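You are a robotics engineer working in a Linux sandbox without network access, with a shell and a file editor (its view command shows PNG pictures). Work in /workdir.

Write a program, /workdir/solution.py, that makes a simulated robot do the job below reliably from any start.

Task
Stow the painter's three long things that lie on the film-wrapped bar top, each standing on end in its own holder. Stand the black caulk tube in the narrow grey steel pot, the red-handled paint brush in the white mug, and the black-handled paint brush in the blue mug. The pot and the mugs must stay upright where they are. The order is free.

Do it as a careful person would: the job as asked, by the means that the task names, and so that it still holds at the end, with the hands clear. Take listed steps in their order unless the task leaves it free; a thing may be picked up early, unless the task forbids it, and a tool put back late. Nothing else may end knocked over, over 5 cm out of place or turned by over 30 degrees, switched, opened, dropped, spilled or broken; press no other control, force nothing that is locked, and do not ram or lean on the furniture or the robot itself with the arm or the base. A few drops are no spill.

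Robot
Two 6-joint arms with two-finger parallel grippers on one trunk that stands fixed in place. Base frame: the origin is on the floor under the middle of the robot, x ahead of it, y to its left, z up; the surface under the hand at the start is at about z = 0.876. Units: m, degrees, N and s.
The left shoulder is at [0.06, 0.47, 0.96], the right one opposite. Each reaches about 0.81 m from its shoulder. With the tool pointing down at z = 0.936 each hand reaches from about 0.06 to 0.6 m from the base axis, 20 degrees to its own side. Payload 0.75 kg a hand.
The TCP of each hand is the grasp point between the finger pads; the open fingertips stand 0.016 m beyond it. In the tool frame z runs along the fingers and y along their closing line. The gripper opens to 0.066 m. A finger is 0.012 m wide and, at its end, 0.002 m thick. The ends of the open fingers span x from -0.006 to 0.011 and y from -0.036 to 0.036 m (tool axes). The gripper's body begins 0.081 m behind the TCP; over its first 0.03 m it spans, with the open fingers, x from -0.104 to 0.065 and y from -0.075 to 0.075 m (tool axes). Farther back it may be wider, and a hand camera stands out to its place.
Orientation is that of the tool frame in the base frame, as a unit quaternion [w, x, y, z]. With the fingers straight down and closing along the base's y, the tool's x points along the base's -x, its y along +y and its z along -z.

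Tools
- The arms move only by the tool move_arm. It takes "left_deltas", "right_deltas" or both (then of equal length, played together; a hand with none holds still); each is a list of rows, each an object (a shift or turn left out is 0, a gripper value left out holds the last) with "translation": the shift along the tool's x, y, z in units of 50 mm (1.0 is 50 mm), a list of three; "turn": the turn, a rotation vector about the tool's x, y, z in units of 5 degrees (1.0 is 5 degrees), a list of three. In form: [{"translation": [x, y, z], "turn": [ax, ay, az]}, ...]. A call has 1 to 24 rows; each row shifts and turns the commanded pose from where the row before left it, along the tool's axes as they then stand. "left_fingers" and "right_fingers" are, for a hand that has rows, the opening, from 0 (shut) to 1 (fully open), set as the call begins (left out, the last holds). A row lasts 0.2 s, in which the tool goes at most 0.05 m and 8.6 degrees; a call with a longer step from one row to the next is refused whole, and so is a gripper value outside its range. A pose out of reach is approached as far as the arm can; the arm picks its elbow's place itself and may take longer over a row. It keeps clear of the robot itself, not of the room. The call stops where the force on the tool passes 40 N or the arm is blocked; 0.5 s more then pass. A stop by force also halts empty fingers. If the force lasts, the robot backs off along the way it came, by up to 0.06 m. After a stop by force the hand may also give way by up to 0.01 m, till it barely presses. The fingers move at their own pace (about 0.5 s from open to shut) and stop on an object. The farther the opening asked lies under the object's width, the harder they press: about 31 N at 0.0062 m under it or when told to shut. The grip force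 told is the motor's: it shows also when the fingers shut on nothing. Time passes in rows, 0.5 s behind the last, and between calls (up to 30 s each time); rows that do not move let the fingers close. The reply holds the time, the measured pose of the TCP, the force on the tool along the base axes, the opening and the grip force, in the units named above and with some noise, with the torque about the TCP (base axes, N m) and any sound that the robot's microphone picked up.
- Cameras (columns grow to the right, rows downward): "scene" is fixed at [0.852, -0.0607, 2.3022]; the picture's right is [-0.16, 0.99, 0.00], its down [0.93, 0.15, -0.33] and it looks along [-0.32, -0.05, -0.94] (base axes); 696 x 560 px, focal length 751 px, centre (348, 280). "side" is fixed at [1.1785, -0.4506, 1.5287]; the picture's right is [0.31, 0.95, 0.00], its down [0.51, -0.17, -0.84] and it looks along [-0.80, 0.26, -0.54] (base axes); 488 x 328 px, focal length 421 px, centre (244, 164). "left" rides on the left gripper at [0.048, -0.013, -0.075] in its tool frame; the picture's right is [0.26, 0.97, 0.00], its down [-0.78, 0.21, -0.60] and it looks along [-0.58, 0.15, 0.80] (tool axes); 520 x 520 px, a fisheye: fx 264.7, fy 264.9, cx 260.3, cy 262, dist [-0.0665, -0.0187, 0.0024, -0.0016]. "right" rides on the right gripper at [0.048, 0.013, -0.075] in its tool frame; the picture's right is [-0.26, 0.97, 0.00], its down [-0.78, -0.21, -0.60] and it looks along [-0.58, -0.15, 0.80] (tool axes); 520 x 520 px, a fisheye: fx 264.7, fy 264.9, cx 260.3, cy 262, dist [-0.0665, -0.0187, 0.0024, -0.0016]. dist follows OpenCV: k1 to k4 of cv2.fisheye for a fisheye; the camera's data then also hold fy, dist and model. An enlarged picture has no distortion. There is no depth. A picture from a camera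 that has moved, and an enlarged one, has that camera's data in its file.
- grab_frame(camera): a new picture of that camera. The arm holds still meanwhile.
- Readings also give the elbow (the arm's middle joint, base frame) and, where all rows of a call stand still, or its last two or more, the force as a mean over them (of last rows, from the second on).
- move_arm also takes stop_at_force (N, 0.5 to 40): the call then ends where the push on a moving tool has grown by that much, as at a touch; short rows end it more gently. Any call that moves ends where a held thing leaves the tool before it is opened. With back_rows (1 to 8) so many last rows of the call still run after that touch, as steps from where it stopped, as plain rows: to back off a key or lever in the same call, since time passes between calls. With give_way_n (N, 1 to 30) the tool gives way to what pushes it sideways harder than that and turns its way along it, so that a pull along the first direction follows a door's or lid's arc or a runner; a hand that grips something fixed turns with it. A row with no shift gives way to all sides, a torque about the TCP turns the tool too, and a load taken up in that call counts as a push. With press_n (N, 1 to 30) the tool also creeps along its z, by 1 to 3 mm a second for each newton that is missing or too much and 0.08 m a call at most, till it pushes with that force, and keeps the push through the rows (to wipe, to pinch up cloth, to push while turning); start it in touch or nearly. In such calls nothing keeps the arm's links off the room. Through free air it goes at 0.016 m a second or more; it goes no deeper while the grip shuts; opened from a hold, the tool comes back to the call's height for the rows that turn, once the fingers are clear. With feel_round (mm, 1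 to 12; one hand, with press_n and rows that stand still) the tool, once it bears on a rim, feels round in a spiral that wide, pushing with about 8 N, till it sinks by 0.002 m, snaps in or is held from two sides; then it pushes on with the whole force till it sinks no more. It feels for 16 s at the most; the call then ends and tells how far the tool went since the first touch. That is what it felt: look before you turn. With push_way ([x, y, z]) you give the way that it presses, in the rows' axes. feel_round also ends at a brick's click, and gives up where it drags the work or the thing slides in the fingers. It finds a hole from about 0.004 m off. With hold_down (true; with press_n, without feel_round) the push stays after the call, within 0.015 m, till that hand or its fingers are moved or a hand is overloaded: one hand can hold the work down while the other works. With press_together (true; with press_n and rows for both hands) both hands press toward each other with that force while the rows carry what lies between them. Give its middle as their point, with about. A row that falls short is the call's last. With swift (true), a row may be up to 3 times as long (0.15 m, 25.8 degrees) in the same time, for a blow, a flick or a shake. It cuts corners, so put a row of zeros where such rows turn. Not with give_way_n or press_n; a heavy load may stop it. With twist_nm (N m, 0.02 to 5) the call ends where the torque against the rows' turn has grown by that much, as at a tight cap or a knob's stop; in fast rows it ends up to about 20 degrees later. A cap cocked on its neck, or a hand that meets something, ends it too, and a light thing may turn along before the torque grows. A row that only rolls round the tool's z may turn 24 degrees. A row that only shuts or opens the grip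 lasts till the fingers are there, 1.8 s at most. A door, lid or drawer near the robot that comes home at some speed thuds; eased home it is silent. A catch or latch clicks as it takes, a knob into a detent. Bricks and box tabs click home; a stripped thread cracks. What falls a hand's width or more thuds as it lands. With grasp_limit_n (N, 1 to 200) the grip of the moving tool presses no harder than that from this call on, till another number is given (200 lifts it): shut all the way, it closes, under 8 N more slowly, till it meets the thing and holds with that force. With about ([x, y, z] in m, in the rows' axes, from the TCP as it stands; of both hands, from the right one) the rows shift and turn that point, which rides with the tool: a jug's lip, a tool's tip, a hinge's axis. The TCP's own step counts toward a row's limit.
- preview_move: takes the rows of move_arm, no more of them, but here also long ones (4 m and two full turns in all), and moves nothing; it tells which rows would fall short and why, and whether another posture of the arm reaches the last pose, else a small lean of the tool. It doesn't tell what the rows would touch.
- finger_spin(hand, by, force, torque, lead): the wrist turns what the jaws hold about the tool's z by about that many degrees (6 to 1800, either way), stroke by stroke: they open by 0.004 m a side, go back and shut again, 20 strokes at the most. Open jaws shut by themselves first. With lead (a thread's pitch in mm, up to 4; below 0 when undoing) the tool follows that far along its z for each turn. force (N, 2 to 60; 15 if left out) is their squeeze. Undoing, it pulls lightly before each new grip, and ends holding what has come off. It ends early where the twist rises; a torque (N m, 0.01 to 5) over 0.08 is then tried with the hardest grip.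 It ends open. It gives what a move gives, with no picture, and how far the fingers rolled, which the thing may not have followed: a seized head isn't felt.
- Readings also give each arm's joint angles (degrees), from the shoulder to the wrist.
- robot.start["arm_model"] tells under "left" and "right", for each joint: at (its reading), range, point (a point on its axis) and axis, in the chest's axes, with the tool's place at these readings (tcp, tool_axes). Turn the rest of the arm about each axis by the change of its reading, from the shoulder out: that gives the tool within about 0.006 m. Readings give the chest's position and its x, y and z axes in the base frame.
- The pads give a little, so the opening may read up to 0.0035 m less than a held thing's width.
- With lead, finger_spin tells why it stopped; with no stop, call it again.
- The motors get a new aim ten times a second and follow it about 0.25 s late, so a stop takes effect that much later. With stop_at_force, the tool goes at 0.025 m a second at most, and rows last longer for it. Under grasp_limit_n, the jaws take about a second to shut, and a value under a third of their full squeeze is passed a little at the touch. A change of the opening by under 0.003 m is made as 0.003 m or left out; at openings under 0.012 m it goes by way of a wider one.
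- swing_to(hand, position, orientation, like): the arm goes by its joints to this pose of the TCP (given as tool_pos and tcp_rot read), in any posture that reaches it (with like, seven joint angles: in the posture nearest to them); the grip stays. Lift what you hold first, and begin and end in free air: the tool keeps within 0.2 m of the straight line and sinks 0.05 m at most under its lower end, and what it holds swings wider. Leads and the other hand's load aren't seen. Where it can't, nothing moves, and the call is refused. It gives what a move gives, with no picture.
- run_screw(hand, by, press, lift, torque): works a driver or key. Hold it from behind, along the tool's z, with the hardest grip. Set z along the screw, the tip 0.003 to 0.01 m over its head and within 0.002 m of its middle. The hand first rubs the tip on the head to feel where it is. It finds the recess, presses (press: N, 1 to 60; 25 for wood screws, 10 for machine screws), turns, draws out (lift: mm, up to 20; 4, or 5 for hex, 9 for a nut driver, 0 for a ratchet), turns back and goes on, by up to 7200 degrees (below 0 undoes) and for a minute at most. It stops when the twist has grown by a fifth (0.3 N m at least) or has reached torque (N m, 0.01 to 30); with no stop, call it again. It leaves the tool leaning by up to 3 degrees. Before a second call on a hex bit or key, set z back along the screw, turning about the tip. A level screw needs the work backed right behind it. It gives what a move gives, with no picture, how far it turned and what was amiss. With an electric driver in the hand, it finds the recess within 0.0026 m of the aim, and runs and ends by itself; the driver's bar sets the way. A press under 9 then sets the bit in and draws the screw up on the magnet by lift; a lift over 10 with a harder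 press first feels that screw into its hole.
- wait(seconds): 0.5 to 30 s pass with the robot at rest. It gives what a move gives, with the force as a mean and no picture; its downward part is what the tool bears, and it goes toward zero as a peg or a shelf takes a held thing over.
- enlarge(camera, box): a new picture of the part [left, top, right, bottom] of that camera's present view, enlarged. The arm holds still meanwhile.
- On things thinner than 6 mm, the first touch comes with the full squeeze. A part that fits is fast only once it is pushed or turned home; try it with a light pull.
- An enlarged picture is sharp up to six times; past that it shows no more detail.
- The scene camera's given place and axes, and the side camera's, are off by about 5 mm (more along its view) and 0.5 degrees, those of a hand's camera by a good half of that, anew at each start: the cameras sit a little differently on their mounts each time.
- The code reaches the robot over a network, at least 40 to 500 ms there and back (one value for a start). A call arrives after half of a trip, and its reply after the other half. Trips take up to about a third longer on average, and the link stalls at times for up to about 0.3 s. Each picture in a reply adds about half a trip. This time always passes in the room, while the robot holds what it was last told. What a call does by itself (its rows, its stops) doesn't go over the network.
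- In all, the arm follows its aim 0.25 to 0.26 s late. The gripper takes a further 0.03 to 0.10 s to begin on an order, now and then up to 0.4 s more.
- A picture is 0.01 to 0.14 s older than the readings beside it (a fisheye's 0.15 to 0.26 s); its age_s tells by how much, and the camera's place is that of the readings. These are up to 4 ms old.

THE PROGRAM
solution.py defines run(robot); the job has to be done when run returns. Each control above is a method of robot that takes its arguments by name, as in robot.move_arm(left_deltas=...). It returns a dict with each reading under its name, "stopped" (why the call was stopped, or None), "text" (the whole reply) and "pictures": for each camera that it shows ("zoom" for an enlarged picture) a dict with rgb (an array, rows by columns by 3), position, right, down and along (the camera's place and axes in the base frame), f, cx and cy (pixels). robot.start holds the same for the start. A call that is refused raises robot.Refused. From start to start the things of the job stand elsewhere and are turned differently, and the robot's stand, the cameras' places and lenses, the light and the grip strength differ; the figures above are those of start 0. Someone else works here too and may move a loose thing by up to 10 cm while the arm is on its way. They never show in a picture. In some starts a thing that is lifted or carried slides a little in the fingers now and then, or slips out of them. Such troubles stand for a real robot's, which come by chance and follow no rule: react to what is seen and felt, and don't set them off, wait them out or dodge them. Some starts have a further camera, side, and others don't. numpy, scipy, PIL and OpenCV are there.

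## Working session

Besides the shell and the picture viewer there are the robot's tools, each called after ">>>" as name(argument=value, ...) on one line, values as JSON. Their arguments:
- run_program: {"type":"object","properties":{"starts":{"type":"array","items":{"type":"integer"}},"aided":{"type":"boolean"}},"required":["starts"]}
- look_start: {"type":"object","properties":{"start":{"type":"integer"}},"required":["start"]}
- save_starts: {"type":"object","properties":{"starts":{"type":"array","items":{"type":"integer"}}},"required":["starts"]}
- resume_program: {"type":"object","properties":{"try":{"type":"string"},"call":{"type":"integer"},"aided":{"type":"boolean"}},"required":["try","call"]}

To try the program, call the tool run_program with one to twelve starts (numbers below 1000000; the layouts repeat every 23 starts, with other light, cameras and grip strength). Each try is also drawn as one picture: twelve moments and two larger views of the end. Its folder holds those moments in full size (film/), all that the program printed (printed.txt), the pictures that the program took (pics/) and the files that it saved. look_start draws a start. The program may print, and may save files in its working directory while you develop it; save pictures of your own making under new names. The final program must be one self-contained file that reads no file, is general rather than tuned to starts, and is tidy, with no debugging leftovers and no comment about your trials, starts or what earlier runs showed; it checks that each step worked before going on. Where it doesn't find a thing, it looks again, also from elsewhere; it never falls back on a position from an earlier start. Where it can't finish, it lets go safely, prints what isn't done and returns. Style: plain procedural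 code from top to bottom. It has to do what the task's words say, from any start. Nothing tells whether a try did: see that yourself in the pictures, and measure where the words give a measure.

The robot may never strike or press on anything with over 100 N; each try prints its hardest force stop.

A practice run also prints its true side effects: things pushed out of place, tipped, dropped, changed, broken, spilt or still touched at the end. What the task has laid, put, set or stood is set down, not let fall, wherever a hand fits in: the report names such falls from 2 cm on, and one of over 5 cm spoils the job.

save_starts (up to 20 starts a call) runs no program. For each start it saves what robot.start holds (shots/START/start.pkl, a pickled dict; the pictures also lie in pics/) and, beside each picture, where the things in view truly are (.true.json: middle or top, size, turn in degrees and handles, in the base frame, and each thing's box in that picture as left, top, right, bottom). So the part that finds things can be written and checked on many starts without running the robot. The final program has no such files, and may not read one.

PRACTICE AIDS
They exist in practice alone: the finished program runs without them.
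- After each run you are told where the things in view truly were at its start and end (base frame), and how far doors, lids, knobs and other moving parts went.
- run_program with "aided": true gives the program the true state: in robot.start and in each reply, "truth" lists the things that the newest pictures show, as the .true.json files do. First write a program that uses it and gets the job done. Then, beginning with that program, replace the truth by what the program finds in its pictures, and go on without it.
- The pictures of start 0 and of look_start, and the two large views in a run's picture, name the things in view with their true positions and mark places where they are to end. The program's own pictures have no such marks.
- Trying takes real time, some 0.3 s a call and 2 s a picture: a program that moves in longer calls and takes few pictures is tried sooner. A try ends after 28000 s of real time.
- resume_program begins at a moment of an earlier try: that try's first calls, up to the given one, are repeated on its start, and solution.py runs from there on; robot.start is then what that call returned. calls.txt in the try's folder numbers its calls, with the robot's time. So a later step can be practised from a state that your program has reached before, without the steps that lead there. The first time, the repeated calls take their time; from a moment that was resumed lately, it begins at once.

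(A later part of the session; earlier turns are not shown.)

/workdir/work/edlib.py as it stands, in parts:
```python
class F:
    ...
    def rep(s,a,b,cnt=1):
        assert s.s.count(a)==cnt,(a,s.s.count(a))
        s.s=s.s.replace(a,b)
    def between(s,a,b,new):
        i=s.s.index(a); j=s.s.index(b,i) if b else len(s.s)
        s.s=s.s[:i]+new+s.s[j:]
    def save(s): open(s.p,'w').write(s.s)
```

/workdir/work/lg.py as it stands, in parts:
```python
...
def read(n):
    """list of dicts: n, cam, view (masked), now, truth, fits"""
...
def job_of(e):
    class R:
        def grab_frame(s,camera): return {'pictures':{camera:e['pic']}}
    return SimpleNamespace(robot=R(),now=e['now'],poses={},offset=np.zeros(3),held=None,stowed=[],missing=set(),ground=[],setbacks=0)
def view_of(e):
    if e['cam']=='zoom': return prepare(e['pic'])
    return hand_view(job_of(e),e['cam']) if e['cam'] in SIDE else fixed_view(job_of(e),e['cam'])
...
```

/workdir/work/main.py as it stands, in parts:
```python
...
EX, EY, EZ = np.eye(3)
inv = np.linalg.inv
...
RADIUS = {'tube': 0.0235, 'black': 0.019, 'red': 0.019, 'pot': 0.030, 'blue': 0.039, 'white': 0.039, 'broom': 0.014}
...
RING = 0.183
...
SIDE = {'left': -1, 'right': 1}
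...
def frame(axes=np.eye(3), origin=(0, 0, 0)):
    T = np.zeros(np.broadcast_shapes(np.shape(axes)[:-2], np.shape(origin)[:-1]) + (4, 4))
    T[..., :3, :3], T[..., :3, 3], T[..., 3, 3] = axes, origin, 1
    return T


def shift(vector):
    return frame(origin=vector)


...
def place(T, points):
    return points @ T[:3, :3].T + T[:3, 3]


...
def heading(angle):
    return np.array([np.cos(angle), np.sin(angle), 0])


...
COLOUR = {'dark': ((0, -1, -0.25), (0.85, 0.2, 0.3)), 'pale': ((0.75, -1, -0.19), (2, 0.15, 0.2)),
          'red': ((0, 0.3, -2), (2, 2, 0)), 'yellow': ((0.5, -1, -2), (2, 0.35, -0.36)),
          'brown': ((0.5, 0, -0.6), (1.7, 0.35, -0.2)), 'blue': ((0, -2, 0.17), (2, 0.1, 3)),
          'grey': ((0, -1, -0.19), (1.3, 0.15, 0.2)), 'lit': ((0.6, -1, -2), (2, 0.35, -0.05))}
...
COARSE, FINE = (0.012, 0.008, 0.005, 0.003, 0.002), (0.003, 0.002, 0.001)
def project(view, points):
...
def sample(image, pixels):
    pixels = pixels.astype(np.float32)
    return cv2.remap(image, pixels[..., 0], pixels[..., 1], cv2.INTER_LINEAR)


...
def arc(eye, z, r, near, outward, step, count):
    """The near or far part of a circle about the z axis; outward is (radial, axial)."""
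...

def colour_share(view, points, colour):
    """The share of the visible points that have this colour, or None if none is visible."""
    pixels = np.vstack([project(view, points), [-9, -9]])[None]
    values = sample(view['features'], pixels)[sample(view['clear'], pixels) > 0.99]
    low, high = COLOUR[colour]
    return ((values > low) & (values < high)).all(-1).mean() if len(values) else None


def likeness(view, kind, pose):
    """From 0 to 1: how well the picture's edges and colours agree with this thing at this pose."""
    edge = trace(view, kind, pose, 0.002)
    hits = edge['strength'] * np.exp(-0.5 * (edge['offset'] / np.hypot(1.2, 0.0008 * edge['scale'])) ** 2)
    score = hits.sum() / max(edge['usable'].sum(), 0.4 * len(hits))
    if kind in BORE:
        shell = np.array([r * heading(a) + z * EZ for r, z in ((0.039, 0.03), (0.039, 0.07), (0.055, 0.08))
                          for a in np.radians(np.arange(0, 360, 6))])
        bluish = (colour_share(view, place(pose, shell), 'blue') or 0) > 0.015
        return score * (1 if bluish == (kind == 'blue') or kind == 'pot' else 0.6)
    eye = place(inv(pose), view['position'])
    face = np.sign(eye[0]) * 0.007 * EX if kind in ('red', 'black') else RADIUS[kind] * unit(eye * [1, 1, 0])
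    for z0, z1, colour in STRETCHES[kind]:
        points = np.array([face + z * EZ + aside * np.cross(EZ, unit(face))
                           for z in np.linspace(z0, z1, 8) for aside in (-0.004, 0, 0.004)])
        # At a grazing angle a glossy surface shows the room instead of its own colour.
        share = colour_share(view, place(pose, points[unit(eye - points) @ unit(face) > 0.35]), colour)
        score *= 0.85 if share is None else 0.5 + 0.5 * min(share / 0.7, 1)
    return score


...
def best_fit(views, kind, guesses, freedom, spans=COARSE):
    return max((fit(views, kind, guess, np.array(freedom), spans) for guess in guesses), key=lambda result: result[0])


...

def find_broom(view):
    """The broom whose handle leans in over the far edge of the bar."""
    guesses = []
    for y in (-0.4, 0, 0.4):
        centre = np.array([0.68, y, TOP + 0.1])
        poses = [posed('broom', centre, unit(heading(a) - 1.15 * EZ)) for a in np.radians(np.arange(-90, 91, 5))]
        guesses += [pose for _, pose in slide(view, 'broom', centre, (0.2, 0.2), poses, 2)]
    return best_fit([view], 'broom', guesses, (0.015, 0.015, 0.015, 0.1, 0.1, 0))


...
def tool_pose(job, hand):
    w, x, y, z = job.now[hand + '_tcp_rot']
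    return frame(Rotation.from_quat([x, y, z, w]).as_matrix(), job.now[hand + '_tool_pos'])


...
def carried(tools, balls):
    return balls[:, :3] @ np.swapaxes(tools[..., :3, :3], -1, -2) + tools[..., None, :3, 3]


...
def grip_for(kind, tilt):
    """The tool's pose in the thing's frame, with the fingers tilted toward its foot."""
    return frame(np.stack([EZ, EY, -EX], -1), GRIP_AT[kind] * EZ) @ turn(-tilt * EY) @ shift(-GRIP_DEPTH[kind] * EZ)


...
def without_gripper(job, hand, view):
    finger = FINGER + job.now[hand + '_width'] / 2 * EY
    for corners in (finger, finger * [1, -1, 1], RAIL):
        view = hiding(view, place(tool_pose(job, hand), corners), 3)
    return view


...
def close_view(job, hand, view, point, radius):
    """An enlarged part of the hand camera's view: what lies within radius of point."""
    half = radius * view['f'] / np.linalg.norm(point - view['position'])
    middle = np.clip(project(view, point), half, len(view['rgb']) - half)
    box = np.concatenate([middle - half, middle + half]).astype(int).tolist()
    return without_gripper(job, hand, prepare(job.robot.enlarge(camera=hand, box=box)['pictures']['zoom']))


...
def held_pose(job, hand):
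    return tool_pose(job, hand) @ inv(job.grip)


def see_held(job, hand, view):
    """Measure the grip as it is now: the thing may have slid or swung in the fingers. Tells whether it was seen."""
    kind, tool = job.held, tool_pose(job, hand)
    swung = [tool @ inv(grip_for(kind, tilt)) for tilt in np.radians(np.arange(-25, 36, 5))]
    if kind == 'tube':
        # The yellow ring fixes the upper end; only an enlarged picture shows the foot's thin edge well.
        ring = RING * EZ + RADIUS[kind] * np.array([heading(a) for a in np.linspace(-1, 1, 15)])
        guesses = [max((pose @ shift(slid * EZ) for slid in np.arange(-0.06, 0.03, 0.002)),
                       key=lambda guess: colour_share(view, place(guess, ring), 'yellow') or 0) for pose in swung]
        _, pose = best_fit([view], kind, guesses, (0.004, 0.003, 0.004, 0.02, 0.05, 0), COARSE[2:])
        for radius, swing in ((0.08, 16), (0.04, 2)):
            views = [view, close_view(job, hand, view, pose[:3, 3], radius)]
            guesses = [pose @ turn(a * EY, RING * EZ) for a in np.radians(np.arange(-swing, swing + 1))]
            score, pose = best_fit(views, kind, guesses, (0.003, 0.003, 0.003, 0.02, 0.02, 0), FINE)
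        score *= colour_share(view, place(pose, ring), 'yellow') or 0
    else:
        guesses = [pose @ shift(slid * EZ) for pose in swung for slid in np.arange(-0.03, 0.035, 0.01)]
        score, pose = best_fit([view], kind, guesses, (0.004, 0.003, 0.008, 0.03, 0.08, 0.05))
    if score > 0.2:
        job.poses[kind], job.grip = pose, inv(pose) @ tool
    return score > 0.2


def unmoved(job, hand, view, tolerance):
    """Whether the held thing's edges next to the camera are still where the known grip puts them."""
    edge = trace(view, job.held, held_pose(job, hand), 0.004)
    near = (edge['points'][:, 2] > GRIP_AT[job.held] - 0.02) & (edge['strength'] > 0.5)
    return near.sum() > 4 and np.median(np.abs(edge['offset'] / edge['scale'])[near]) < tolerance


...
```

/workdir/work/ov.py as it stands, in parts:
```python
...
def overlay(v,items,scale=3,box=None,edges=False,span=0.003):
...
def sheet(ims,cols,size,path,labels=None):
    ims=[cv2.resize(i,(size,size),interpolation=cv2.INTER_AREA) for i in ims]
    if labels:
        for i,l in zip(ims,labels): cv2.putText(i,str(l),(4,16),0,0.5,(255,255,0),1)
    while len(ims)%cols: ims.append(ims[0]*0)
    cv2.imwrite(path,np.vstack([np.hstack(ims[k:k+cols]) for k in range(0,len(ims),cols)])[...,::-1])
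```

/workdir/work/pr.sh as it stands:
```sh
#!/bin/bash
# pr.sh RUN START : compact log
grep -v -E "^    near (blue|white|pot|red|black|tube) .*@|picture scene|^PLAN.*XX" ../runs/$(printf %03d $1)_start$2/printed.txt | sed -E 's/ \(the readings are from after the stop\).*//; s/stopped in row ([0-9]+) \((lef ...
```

View /workdir/start0/pics/000_scene.png

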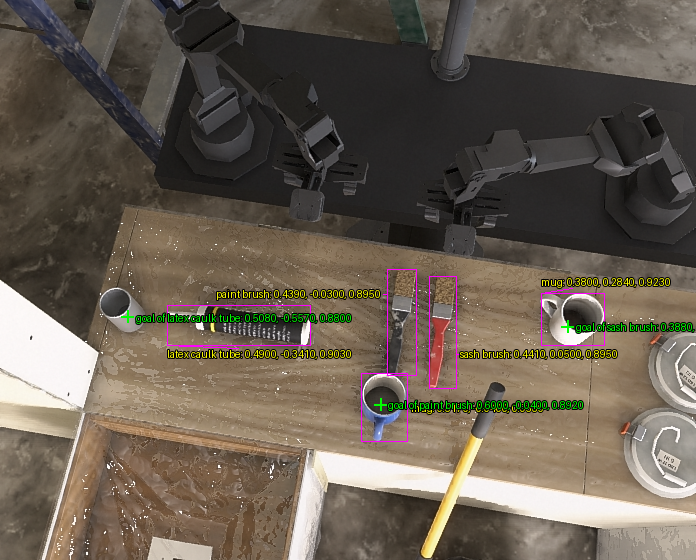

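```bash
cd /workdir/work; ./pr.sh 14 4 | head -150; cat h3.py; cat edlib.py
```

```text
    bar blue 0.80 [602.,170.,975.] ax[-0.021,-0.01,1.]
    bar white 0.75 [494.,413.,975.] ax[-0.005,-0.011,1.]
    bar pot 0.67 [544.,-231.,977.] ax[0.007,0.002,1.]
    bar tube 0.64 [493.,-113.,903.] ax[-0.01,-0.998,-0.055]
    bar red 0.88 [407.,258.,892.] ax[-0.999,-0.015,0.042]
    bar black 0.63 [404.,179.,892.] ax[-1.,0.005,0.028]
    broom 0.72 [641.,343.,969.] ax[0.649,-0.164,-0.743]
PLAN tube cost 1.08 right tilt 15
  #6 picture right
    near tube 0.50 [490.,-128.,896.] ax[0.03,-0.998,-0.049]
  #10 picture right
    near tube 0.52 [491.,-125.,897.] ax[0.027,-0.999,-0.036]
  #13 picture right
    near tube 0.47 [492.,-124.,898.] ax[0.029,-0.999,-0.038]
    offset [-1.5,-11.1,0.]
    CREEP short -1.4 Fz 6
  #20 t39 right rows 4 {'right_fingers': 0} pos [491.7,-123.,893.3] F [-2.,-1.,2.] w 0.0428  
  #23 picture right
    held tube True 0.33/0.30 tcp in thing [-9.3,1.1,118.4] tilt 13.6 side 0.5 foot [480.7,5.8,964.6] ax [0.015,-1.,-0.02]
  #29 picture right
    held tube False 0.00/0.32 tcp in thing [-9.3,1.1,118.4] tilt 13.6 side 0.5 foot [480.7,5.8,964.6] ax [0.015,-1.,-0.02]
Setback: the caulk tube is not seen where the fingers should hold it.
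  #35 picture right
    held tube False 0.19/0.28 tcp in thing [-9.3,1.1,118.4] tilt 13.6 side 0.5 foot [482.6,-259.,1032.] ax [-0.005,-0.008,1.]
Setback: the caulk tube is not seen where the fingers should hold it.
  #40 picture right
    held tube False 0.06/0.28 tcp in thing [-9.3,1.1,118.4] tilt 13.6 side 0.5 foot [484.3,-261.5,1032.9] ax [-0.005,-0.011,1.]
Setback: the caulk tube is not seen where the fingers should hold it.
  #45 picture right
    held tube False 0.12/0.28 tcp in thing [-9.3,1.1,118.4] tilt 13.6 side 0.5 foot [487.2,-262.2,1020.5] ax [0.009,0.007,1.]
Setback: the caulk tube is not seen where the fingers should hold it.
  #51 picture right
    held tube False 0.03/0.28 tcp in thing [-9.3,1.1,118.4] tilt 13.6 side 0.5 foot [484.6,-267.3,1018.9] ax [0.019,0.025,1.]
Setback: the caulk tube is not seen where the fingers should hold it.
  #56 picture right
    held tube False 0.24/0.28 tcp in thing [-9.3,1.1,118.4] tilt 13.6 side 0.5 foot [487.4,-265.,1028.1] ax [0.001,-0.002,1.]
Setback: the caulk tube is not seen where the fingers should hold it.
    CREEP short 18.6 Fz 15
  #67 t106 right rows 4 {'right_fingers': 1} pos [498.,-81.3,896.3] F [-12.,-13.,2.] w 0.0646  
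    bar tube 0.64 [494.,-78.,903.] ax[-0.026,-0.997,-0.072]
PLAN tube cost 0.84 right tilt 15
  #75 picture right
    near tube 0.52 [492.,-82.,896.] ax[0.012,-0.998,-0.057]
  #78 picture right
    near tube 0.51 [493.,-80.,897.] ax[0.002,-0.998,-0.062]
  #80 picture right
    near tube 0.44 [493.,-79.,899.] ax[0.006,-0.999,-0.044]
    offset [-2.1,-12.3,0.]
    CREEP short 1.2 Fz 10
  #86 t140 right rows 4 {'right_fingers': 0} pos [493.5,-78.8,897.9] F [-6.,-5.,2.] w 0.0432  
  #87 t143 right rows 8 {} pos [478.3,-80.4,945.6] F [11.,8.,5.] w 0.0000 stopped in row 8 (right hand): the held thing left the tool; the commanded pose is now the measu
Setback: the caulk tube slipped out of the fingers.
  #88 t146 right rows 4 {'right_fingers': 1} pos [477.8,-80.4,946.8] F [-18.,-13.,-6.] w 0.0660  
    bar tube 0.73 [473.,-83.,903.] ax[-0.029,-0.996,-0.081]
PLAN black cost 0.63 left tilt 15
  #95 picture left
    near black 0.56 [406.,156.,893.] ax[-1.,-0.006,-0.015]
  #98 picture left
    near black 0.53 [403.,157.,891.] ax[-1.,0.001,-0.026]
  #100 picture left
    near black 0.45 [401.,158.,892.] ax[-0.999,0.006,-0.041]
    offset [-3.1,-21.1,0.]
    CREEP short 8.2 Fz 21
  #107 t178 left rows 4 {'left_fingers': 0} pos [397.4,159.8,909.2] F [-6.,6.,2.] w 0.0375  
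  #110 picture left
    held black True 0.24/0.24 tcp in thing [1.3,-1.3,127.5] tilt 31.1 side 0.3 foot [502.6,157.5,932.2] ax [-0.958,0.014,0.288]
  #112 t188 left rows 24 {} pos [412.3,159.5,1021.3] F [3.,-3.,3.] w 0.0000 stopped in row 10 (left hand): the held thing left the tool; the commanded pose is now the mea
Setback: the black-handled brush slipped out of the fingers.
  #113 t191 left rows 4 {'left_fingers': 1} pos [412.3,159.5,1021.3] F [1.,-2.,1.] w 0.0660  
    bar black 0.65 [407.,165.,892.] ax[-0.994,0.104,0.041]
PLAN black cost 0.82 left tilt 15
  #119 picture left
    near black 0.62 [414.,163.,891.] ax[-0.994,0.103,-0.048]
  #122 picture left
    near black 0.57 [409.,165.,891.] ax[-0.993,0.109,-0.047]
  #124 picture left
    near black 0.53 [407.,166.,892.] ax[-0.992,0.114,-0.054]
    offset [-3.,-20.6,0.]
    CREEP short 8.9 Fz 14
  #130 t218 left rows 4 {'left_fingers': 0} pos [404.1,167.2,909.2] F [-4.,4.,0.] w 0.0375  
  #133 picture left
    held black True 0.37/0.37 tcp in thing [11.,0.8,145.] tilt 12.5 side 5.7 foot [529.8,132.8,965.3] ax [-0.975,0.221,-0.038]
  #138 picture left
    held black True 0.34/0.34 tcp in thing [14.9,1.1,146.7] tilt 8.0 side -0.4 foot [585.,131.,1019.6] ax [-0.049,0.092,0.995]
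Setback: the black-handled brush moved in the fingers.
  #141 picture left
    held black True 0.36/0.36 tcp in thing [16.4,0.2,148.] tilt 7.3 side 0.0 foot [614.5,150.2,1020.2] ax [0.122,-0.001,0.993]
    near blue 0.41 [599.,142.,990.] ax[0.07,-0.016,0.997]
    SIGHT 0.74 holder [596.,143.,992.] ax[0.039,-0.003,0.999] foot in holder [17.3,7.2,124.] ax [0.083,0.003,0.997]
    CREEP short -2.4 Fz 4
  #147 picture left
    SIGHT 0.70 holder [596.,143.,992.] ax[0.039,-0.003,0.999] foot in holder [12.4,0.8,112.6] ax [0.114,0.011,0.993]
    unmoved True n 13 median 0.11 mm
    CREEP short -4.4 Fz 3
  #152 picture left
    SIGHT 0.71 holder [593.,144.,992.] ax[0.039,-0.003,0.999] foot in holder [17.7,-0.2,60.8] ax [0.115,0.004,0.993]
    unmoved True n 13 median 0.15 mm
    CREEP short 0.5 Fz 4
  #162 t267 left rows 4 {'left_fingers': 1} pos [609.1,144.,1045.4] F [-5.,4.,1.] w 0.0660  
  #165 picture left
    STAND black True holder 0.55 thing 0.34 foot [22.8,-1.2,2.4] ax [0.09,0.05,0.99]
    bar black 0.41 [713.,232.,892.] ax[-0.628,0.777,0.05]
PLAN red cost 0.24 left tilt 15
  #172 picture left
    near red 0.76 [412.,240.,890.] ax[-0.995,0.054,-0.089]
  #175 picture left
    near red 0.63 [408.,240.,891.] ax[-0.994,0.061,-0.088]
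  #177 picture left
    near red 0.44 [406.,241.,892.] ax[-0.995,0.066,-0.075]
    offset [-1.5,-18.4,0.]
    CREEP short 7.7 Fz 25
  #184 t304 left rows 4 {'left_fingers': 0} pos [402.3,243.1,908.4] F [-4.,3.,1.] w 0.0374  
  #187 picture left
    held red True 0.41/0.41 tcp in thing [1.9,1.6,133.6] tilt 24.6 side -0.8 foot [522.9,246.,943.1] ax [-0.983,0.046,0.175]
  #192 picture left
    held red True 0.40/0.40 tcp in thing [14.8,2.,148.1] tilt 11.0 side 0.1 foot [465.8,380.1,1007.5] ax [0.107,0.052,0.993]
Setback: the red-handled brush moved in the fingers.
  #195 picture left
    held red True 0.36/0.36 tcp in thing [15.9,1.5,148.6] tilt 11.3 side -0.1 foot [488.6,390.5,1024.1] ax [-0.103,-0.07,0.992]
    near white 0.80 [493.,390.,974.] ax[-0.205,-0.124,0.971]
    SIGHT 0.55 holder [494.,389.,969.] ax[-0.25,-0.144,0.958] foot in holder [8.5,9.,148.6] ax [0.149,0.076,0.986]
    CREEP short -2.5 Fz 6
  #202 picture left
    SIGHT 0.32 holder [493.,389.,969.] ax[-0.25,-0.144,0.958] foot in holder [-17.,-12.4,114.] ax [-0.094,-0.068,0.993]
    unmoved True n 11 median 0.17 mm
    CREEP short 0.8 Fz 7
  #208 picture left
    SIGHT 0.25 holder [490.,390.,968.] ax[-0.25,-0.144,0.958] foot in holder [-17.7,-13.5,67.3] ax [-0.095,-0.072,0.993]
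    CREEP short 7.4 Fz 13
  #220 t360 left rows 4 {'left_fingers': 1} pos [428.6,345.5,1009.1] F [6.,-6.,-4.] w 0.0660  
  #222 t364 left rows 3 {} pos [376.7,313.3,1009.6] F [-1.,1.,0.] w 0.0660 STOP r3 45 N
  #224 picture left
    STAND red False holder 0.33 thing 0.21 foot [1.7,18.9,11.2] ax [-0.35,-0.16,0.92]
Setback: the red-handled brush is not seen standing in the white mug.
    bar black 0.41 [714.,235.,892.] ax[-0.628,0.777,0.049]
    bar red 0.17 [708.,239.,892.] ax[0.786,0.618,0.001]
  #229 picture side
    bar red 0.15 [546.,402.,892.] ax[1.,0.001,-0.001]
  #233 picture left
    bar red 0.24 [519.,444.,892.] ax[-0.445,-0.895,0.025]
  #239 picture left
    bar red 0.38 [593.,396.,892.] ax[0.981,-0.191,0.005]
  #244 picture right
    bar red 0.16 [553.,421.,892.] ax[-0.274,-0.96,0.049]
  #249 picture right
    bar red 0.17 [604.,84.,892.] ax[-0.193,-0.981,0.]
PLAN tube cost 0.66 right tilt 15
    bar red 0.17 [708.,239.,892.] ax[0.784,0.621,0.]
  #255 picture right
    near tube 0.57 [471.,-87.,900.] ax[-0.006,-1.,-0.026]
from lg import *
import main
for r,n in ((10,19),(10,24),(11,21),(11,26)):
    E={e['n']:e for e in read(r)}; e=E[n]; v=view_of(e); job=job_of(e); job.held='tube'; job.grip=grip_for('tube',np.radians(15))
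    main.close_view=lambda job,hand,view,p,rad: without_gripper(job,hand,view_of(E[n+1]))
    main.see_held(job,'right',v); g=job.grip
    print(r,n,np.round(g[:3,3]*1000,1),'tilt %.1f side %.1f'%(np.degrees(np.arcsin(-g[2,2])),np.degrees(np.arcsin(g[2,1]))),likeness(v,'tube',job.poses['tube']),likeness(view_of(E[n+1]),'tube',job.poses['tube']))
class F:
    def __init__(s,p): s.p=p; s.s=open(p).read()
    def rep(s,a,b,cnt=1):
        assert s.s.count(a)==cnt,(a,s.s.count(a))
        s.s=s.s.replace(a,b)
    def between(s,a,b,new):
        i=s.s.index(a); j=s.s.index(b,i) if b else len(s.s)
        s.s=s.s[:i]+new+s.s[j:]
    def save(s): open(s.p,'w').write(s.s)
```

```bash
cd /workdir/work; python3 lg.py 14:4 3 520 29 30 31 35 36 37 45 46 47
```

```text
(no output)
```

View /workdir/work/a.png

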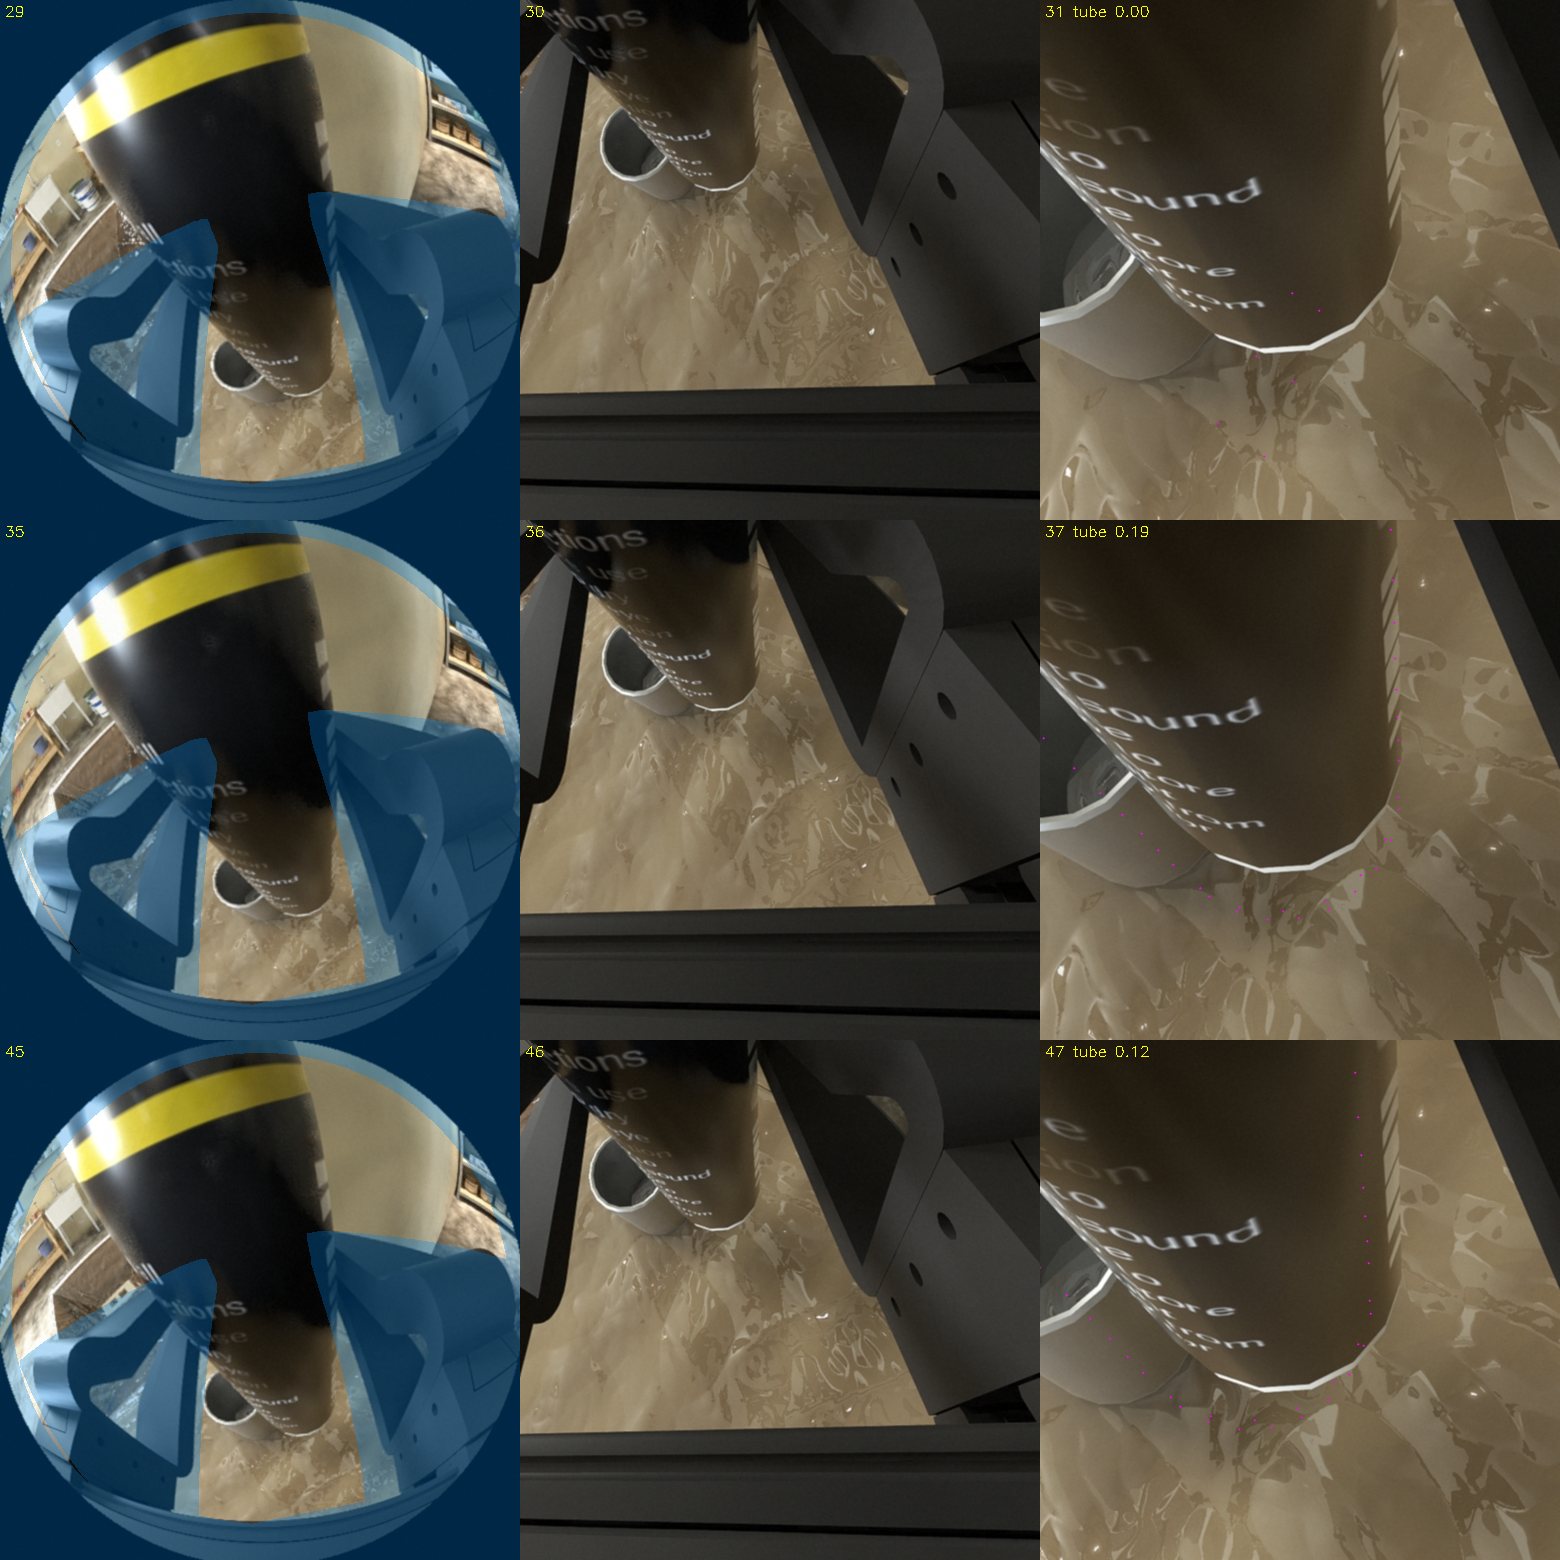

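```bash
cd /workdir/work; cp main.py main_v3.py; cat > e1.py <<'EOF'
from edlib import F
f=F('main.py')
f.between('def colour_share(view','def likeness(','''def has_colour(view, points, colour):
    """For rows of points: 1 where the picture has this colour, 0 where it has not, NaN where it is hidden."""
    pixels = project(view, points)
    values, (low, high) = sample(view['features'], pixels), COLOUR[colour]
    return np.where(sample(view['clear'], pixels) > 0.99, ((values > low) & (values < high)).all(-1), np.nan)


def colour_share(view, points, colour):
    """The share of the visible points that have this colour, or None if none is visible."""
    hits = has_colour(view, points[None], colour) if len(points) else np.nan
    return np.nanmean(hits) if np.isfinite(hits).any() else None


''')
f.rep('''def find_broom(view):''','''def find_ring(view, poses):
    """Of these poses of the tube next to the camera, the one whose ring covers the yellow best: score and pose."""
    bow = RADIUS['tube'] * np.array([heading(a) for a in np.linspace(-0.8, 0.8, 13)])
    yellow = [np.nansum(has_colour(view, carried(poses, bow + (RING + z) * EZ), 'yellow'), -1) / len(bow)
              for z in (-0.0024, 0.0024, -0.0041, 0.0041, -0.007, 0.007)]
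    scores = (yellow[0] + yellow[1] - sum(yellow[2:]) / 2) / 2
    return scores.max(), poses[scores.argmax()]


def find_foot(view, pose):
    """Swing the tube about its ring till its foot lies on a thin bright line: score and pose."""
    swings = np.radians([(a, b, 0) for a in np.arange(-3, 3.1, 0.25) for b in np.arange(-18, 18, 0.08)])
    poses = pose @ shift(RING * EZ) @ frame(Rotation.from_rotvec(swings).as_matrix()) @ shift(-RING * EZ)
    bow = arc(place(inv(pose), view['position']), 0, RADIUS['tube'], True, (0, 0), None, 25)[0][0]
    line, inside, outside = (sample(view['features'], project(view, carried(poses, bow + z * EZ)))
                             for z in (0.005, 0.017, -0.007))
    ridge = (line - np.maximum(inside, outside))[..., 0].clip(0, 0.25).mean(-1) / 0.25
    return ridge.max(), poses[ridge.argmax()]


def find_broom(view):''')
f.between('def see_held(job','def unmoved(','''def see_held(job, hand, view):
    """Measure the grip as it is now: the thing may have slid or swung in the fingers. Tells whether it was seen."""
    kind, tool = job.held, tool_pose(job, hand)
    if kind == 'tube':
        swung = [tool @ inv(grip_for(kind, tilt)) for tilt in np.radians(np.arange(-25, 41))]
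        ring, pose = find_ring(view, np.array([pose @ shift(slid * EZ) for pose in swung
                                               for slid in np.arange(-0.06, 0.03, 0.0007)]))
        close = close_view(job, hand, view, pose[:3, 3], 0.07)
        foot, pose = find_foot(close, pose)
        _, pose = best_fit([view, close], kind, [pose], (0.003, 0.003, 0.003, 0.02, 0.02, 0), FINE[1:] * 2)
        seen = min(ring, foot) > 0.4
        print(ring, foot)
    else:
        guesses = [tool @ inv(grip_for(kind, tilt)) @ shift(slid * EZ) for tilt in np.radians(np.arange(-25, 36, 5))
                   for slid in np.arange(-0.03, 0.035, 0.01)]
        score, pose = best_fit([view], kind, guesses, (0.004, 0.003, 0.008, 0.03, 0.08, 0.05))
        seen = score > 0.2
    if seen:
        job.poses[kind], job.grip = pose, inv(pose) @ tool
    return seen


''')
f.save()
EOF
python3 e1.py
cat > h4.py <<'EOF'
from lg import *
import main,sys,time
ims=[];lab=[]
for r in sys.argv[1:]:
    E=read(r)
    for i,e in enumerate(E[:-2]):
        if e['cam'] in SIDE and E[i+1]['cam']=='zoom' and abs(e['now'][e['cam']+'_width']-0.043)<0.002 and any(f[0]=='held' for k in (1,2) for f in E[i+k]['fits']) and not any(f[0]=='fit' for f in E[i+1]['fits']):
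            v=view_of(e); job=job_of(e); job.held='tube'; job.grip=grip_for('tube',np.radians(15))
            z=without_gripper(job,e['cam'],view_of(E[i+1]))
            main.close_view=lambda *a: z
            t=time.time(); ok=main.see_held(job,e['cam'],v); g=job.grip; p=held_pose(job,e['cam'])
            print(r,e['n'],ok,np.round(g[:3,3]*1000,1),'tilt %.1f side %.1f'%(np.degrees(np.arcsin(-g[2,2])),np.degrees(np.arcsin(g[2,1]))),'foot in tool',np.round(inv(g)[:3,3]*1000,1),'%.2f %.2f'%(likeness(v,'tube',p),likeness(z,'tube',p)),'%.1fs'%(time.time()-t))
            ims+=[overlay(v,[('tube',p)],1),overlay(z,[('tube',p)],1)]; lab+=[f"{r} {e['n']} {ok}",'']
sheet(ims,6,330,'a.png',lab)
EOF
OMP_NUM_THREADS=1 python3 h4.py 14:4 14:10 14:1 10 11 12 13 2>&1 | paste - - | cut -c1-200
```

```text
1.0 0.4607514	14:4 23 True [-13.3  -1.7 117.4] tilt 9.1 side -1.2 foot in tool [-118.     4.1    5.4] 0.12 0.18 0.2s
0.7692307692307693 0.66190124	14:4 29 True [ -7.    0.  117.7] tilt 14.2 side 0.4 foot in tool [-115.9   -0.9   22. ] 0.37 0.23 0.2s
0.7692307692307693 0.6304403	14:4 35 True [ -7.    0.  118.5] tilt 14.1 side 0.3 foot in tool [-116.7   -0.7   22.2] 0.37 0.22 0.2s
0.8076923076923077 0.63926446	14:4 40 True [ -7.3   0.  119.1] tilt 14.2 side 0.3 foot in tool [-117.3   -0.5   22.1] 0.36 0.20 0.2s
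0.8076923076923077 0.61615777	14:4 45 True [ -6.6   0.4 118.1] tilt 13.9 side 0.3 foot in tool [-116.2   -1.    21.9] 0.38 0.22 0.2s
0.7884615384615384 0.640994	14:4 51 True [-7.400e+00  1.000e-01  1.182e+02] tilt 14.1 side 0.5 foot in tool [-116.4   -1.1   21.7] 0.38 0.21 0.2s
0.8076923076923077 0.61026496	14:4 56 True [ -7.2  -0.5 118.4] tilt 14.1 side 0.4 foot in tool [-116.6   -0.4   21.8] 0.37 0.20 0.2s
1.0 0.44642055	14:4 269 True [-14.3   2.4 125.4] tilt -0.7 side 3.2 foot in tool [-124.9   -9.4  -15.8] 0.29 0.16 0.2s
0.8076923076923077 0.7696556	14:4 275 True [ -4.4   0.  119.1] tilt 14.2 side 0.7 foot in tool [-116.5   -1.4   25.1] 0.39 0.25 0.2s
0.8846153846153847 0.72742647	14:4 290 True [ -5.2  -0.5 121.8] tilt 14.7 side 0.6 foot in tool [-119.1   -0.8   25.8] 0.38 0.26 0.2s
0.8461538461538461 0.60534304	14:4 331 True [ -7.1  -0.2 125.4] tilt 19.7 side 1.2 foot in tool [-120.4   -2.3   35.7] 0.42 0.24 0.2s
1.0 0.3659964	14:10 22 False [ -1.9   0.  117.5] tilt 15.0 side 0.0 foot in tool [-114.     0.    28.5] 0.18 0.08 0.2s
0.7884615384615384 0.65215147	14:10 30 True [ -7.1   1.7 118.8] tilt 14.2 side -0.1 foot in tool [-116.9   -1.4   22.2] 0.37 0.28 0.2s
0.826923076923077 0.57637346	14:10 38 True [ -7.6   1.2 118.7] tilt 14.5 side 0.5 foot in tool [-116.8   -2.2   22.5] 0.43 0.28 0.2s
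0.7692307692307693 0.56187075	14:10 51 True [ -7.8   1.5 119.1] tilt 12.9 side 1.1 foot in tool [-117.7   -3.8   19. ] 0.49 0.33 0.2s
0.9807692307692307 0.3695473	14:1 23 False [ -1.9   0.  117.5] tilt 15.0 side 0.0 foot in tool [-114.     0.    28.5] 0.24 0.10 0.2s
0.7115384615384617 0.41431946	10 19 True [ -5.6  -2.8 135.2] tilt 5.0 side -1.9 foot in tool [-135.     7.3    6.2] 0.22 0.23 0.2s
0.9615384615384616 0.85739106	10 24 True [ -4.1   1.8 130.8] tilt 12.9 side 0.3 foot in tool [-128.5   -2.5   25.1] 0.46 0.39 0.2s
0.75 0.44620046	11 21 True [ -5.8   0.9 135.6] tilt 2.8 side -0.9 foot in tool [-135.7    1.1    0.8] 0.11 0.10 0.2s
0.5384615384615384 0.63046205	11 26 True [ -6.7   1.5 129.5] tilt 23.6 side -0.7 foot in tool [-1.213e+02  1.000e-01  4.570e+01] 0.37 0.36 0.2s
0.7307692307692308 0.04174084	12 25 False [ -1.9   0.  117.5] tilt 15.0 side 0.0 foot in tool [-114.     0.    28.5] 0.04 0.04 0.2s
0.8076923076923077 0.6465481	12 31 True [ -5.    0.9 132.2] tilt 16.7 side -0.8 foot in tool [-128.     1.    33.1] 0.51 0.29 0.2s
0.8846153846153847 0.6126442	12 45 True [ -5.2   1.1 132.2] tilt 16.7 side -0.9 foot in tool [-128.1    0.9   33.1] 0.48 0.24 0.2s
0.8653846153846154 0.63536155	12 56 True [ -5.    1.1 132. ] tilt 16.7 side -0.9 foot in tool [-127.9    0.9   33.2] 0.48 0.20 0.2s
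Traceback (most recent call last):	  File "/workdir/work/h4.py", line 5, in <module>
FileNotFoundError: [Errno 2] No such file or directory: '/workdir/runs/013_start1/log.pkl'	
```

```bash
cd /workdir/work; OMP_NUM_THREADS=1 python3 h4.py 14:4 14:10 >/dev/null 2>&1
```

```text
(no output)
```

View /workdir/work/a.png

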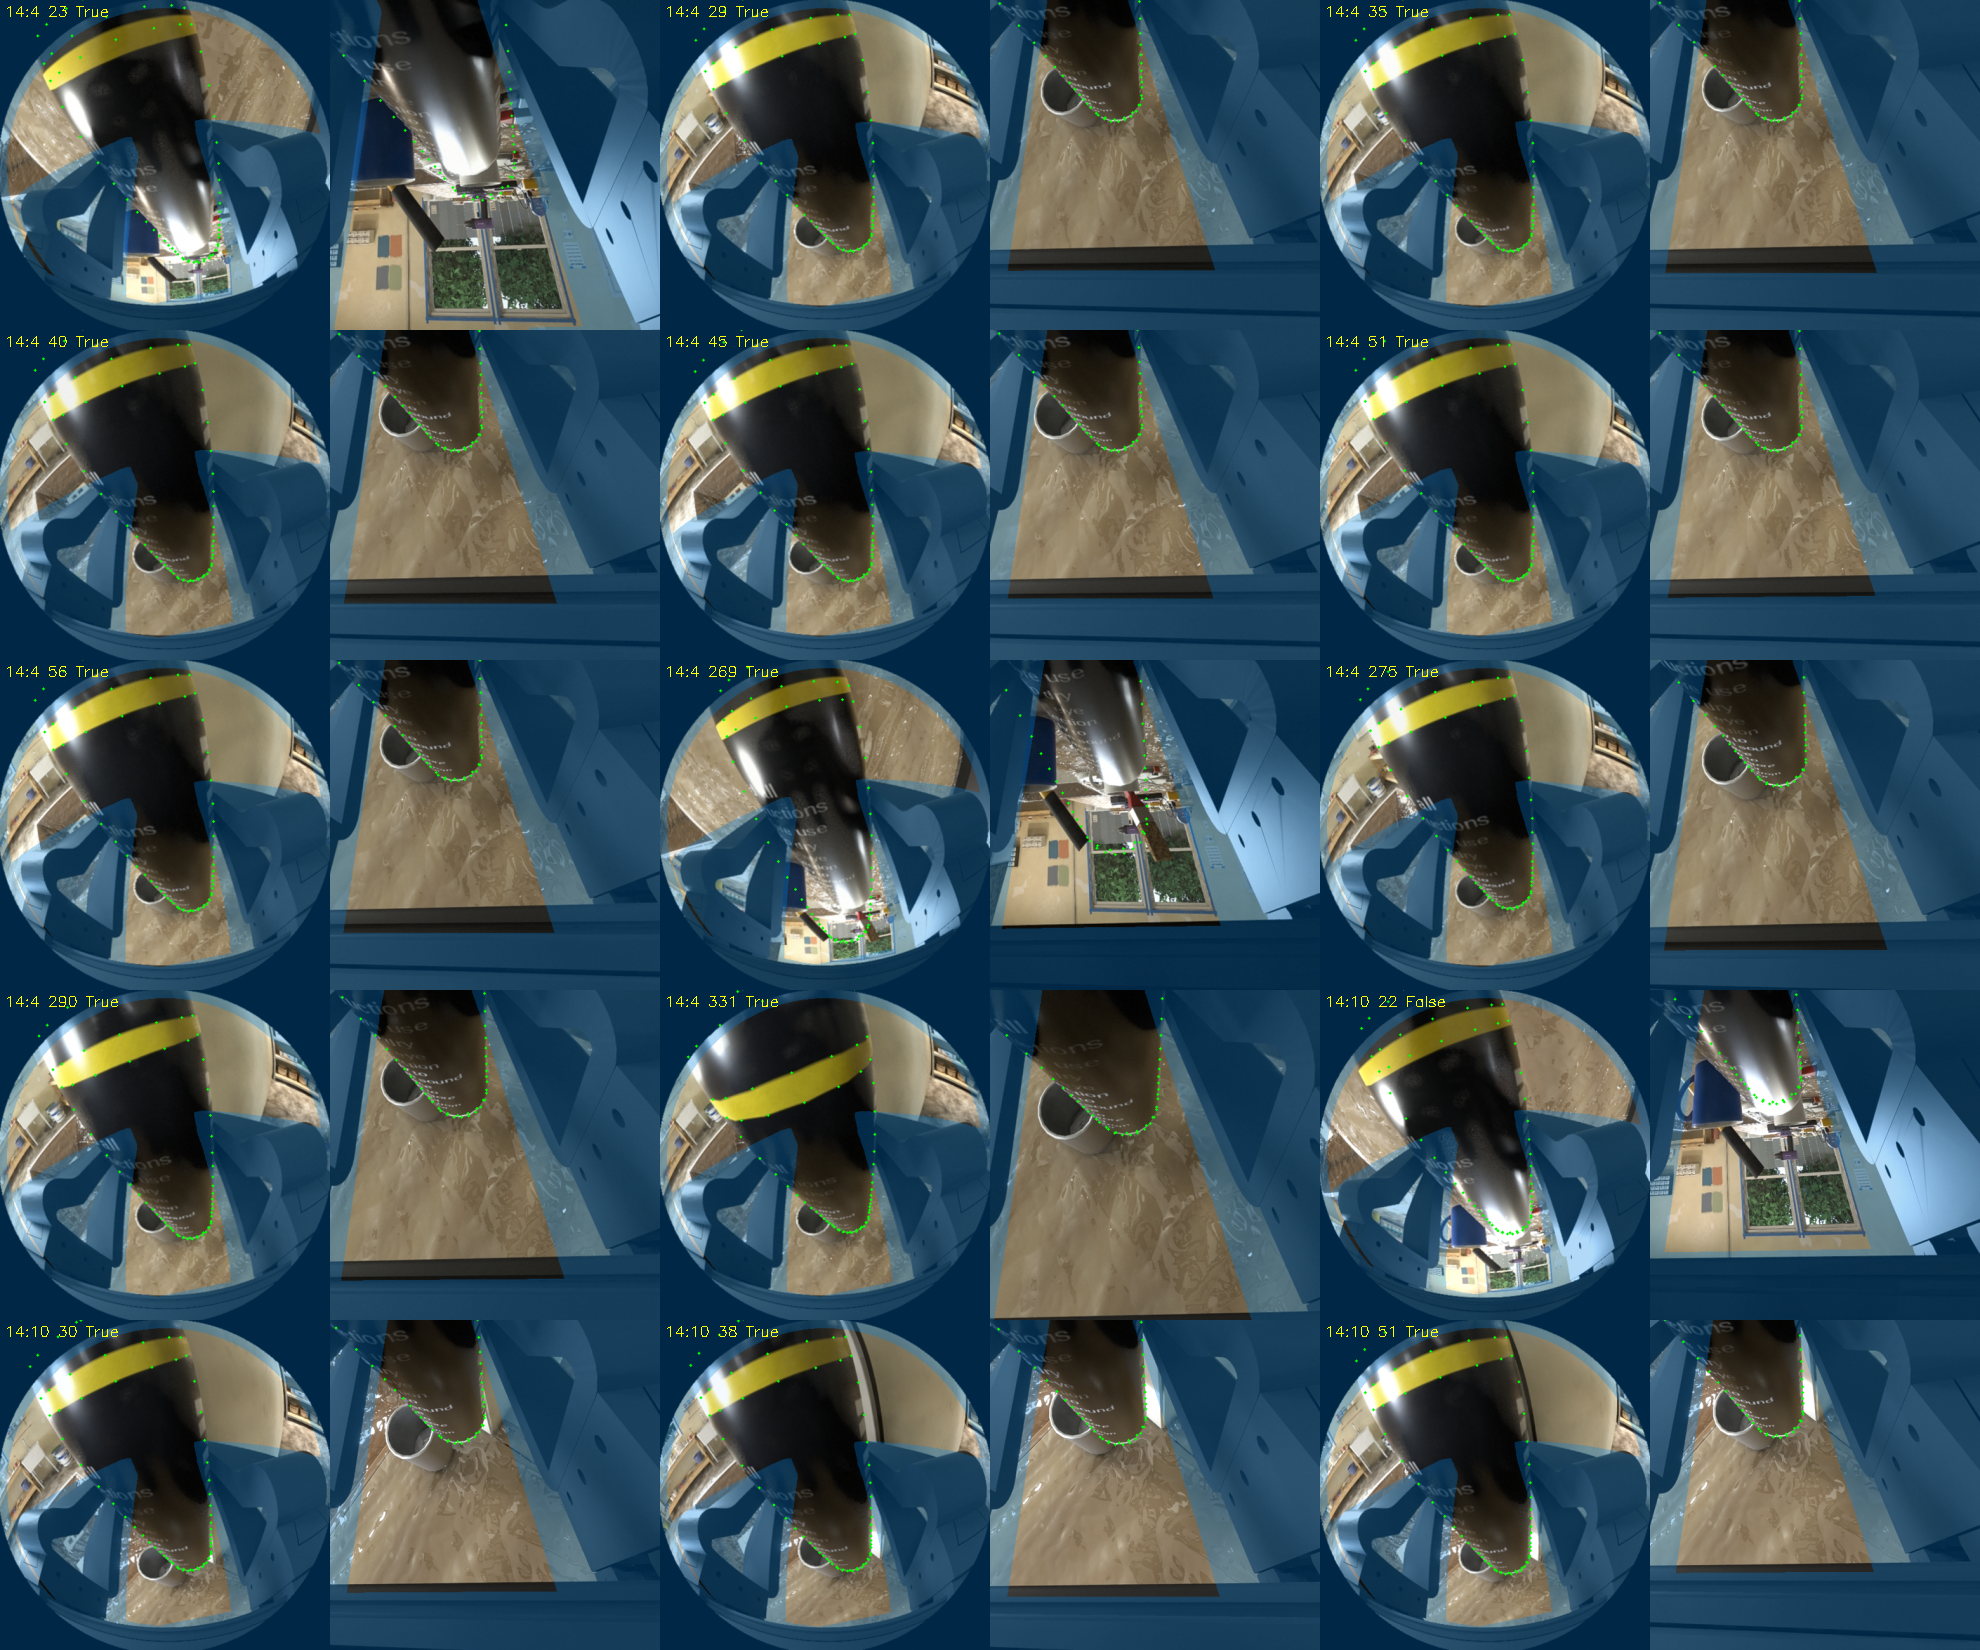

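```bash
cd /workdir/work; cat > h5.py <<'EOF'
from lg import *
import main,sys,time
ims=[];lab=[]
for r,n in (('14:4',29),('14:4',275),('14:4',331),('14:10',30),('14:10',38),('14:10',51),('12',31),('10',24),('11',26)):
    E=read(r); i=[k for k,e in enumerate(E) if e['n']==n][0]; e=E[i]
    v=view_of(e); job=job_of(e); job.held='tube'; job.grip=grip_for('tube',np.radians(15))
    z=without_gripper(job,e['cam'],view_of(E[i+1]))
    main.close_view=lambda *a: z
    got=[]; ff=main.find_foot
    def g(*a): got.append(ff(*a)); return got[-1]
    main.find_foot=g
    ok=main.see_held(job,e['cam'],v); main.find_foot=ff; p=held_pose(job,e['cam'])
    print(r,n,np.round((inv(tool_pose(job,e['cam']))@got[0][1])[:3,3]*1000,1),np.round(inv(job.grip)[:3,3]*1000,1))
    im=overlay(dict(z,clear=z['clear']*0+1),[('tube',p),('tube',got[0][1],(255,0,0))],3); c=(project(z,place(p,np.array([0.01,0,0.01])))*3).astype(int)
    M=np.array([[1,0,300-c[0]],[0,1,330-c[1]]],float); ims.append(cv2.warpAffine(im,M,(600,600))); lab.append(f'{r} {n}')
sheet(ims,3,500,'a.png',lab)
EOF
OMP_NUM_THREADS=1 python3 h5.py | paste - -
```

```text
0.7692307692307693 0.66190124	14:4 29 [-116.1   -0.8   21.9] [-115.9   -0.9   22. ]
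0.8076923076923077 0.7696556	14:4 275 [-117.5   -0.8   25.1] [-116.5   -1.4   25.1]
0.8461538461538461 0.60534304	14:4 331 [-121.2   -1.6   36. ] [-120.4   -2.3   35.7]
0.7884615384615384 0.65215147	14:10 30 [-116.3   -1.6   21.5] [-116.9   -1.4   22.2]
0.826923076923077 0.57637346	14:10 38 [-116.3   -0.    21.8] [-116.8   -2.2   22.5]
0.7692307692307693 0.56187075	14:10 51 [-117.5   -2.4   18.4] [-117.7   -3.8   19. ]
0.8076923076923077 0.6465481	12 31 [-124.8    0.8   31.6] [-128.     1.    33.1]
0.9615384615384616 0.85739106	10 24 [-125.8   -2.4   24.1] [-128.5   -2.5   25.1]
0.5384615384615384 0.63046205	11 26 [-117.5   -0.    43.4] [-1.213e+02  1.000e-01  4.570e+01]
```

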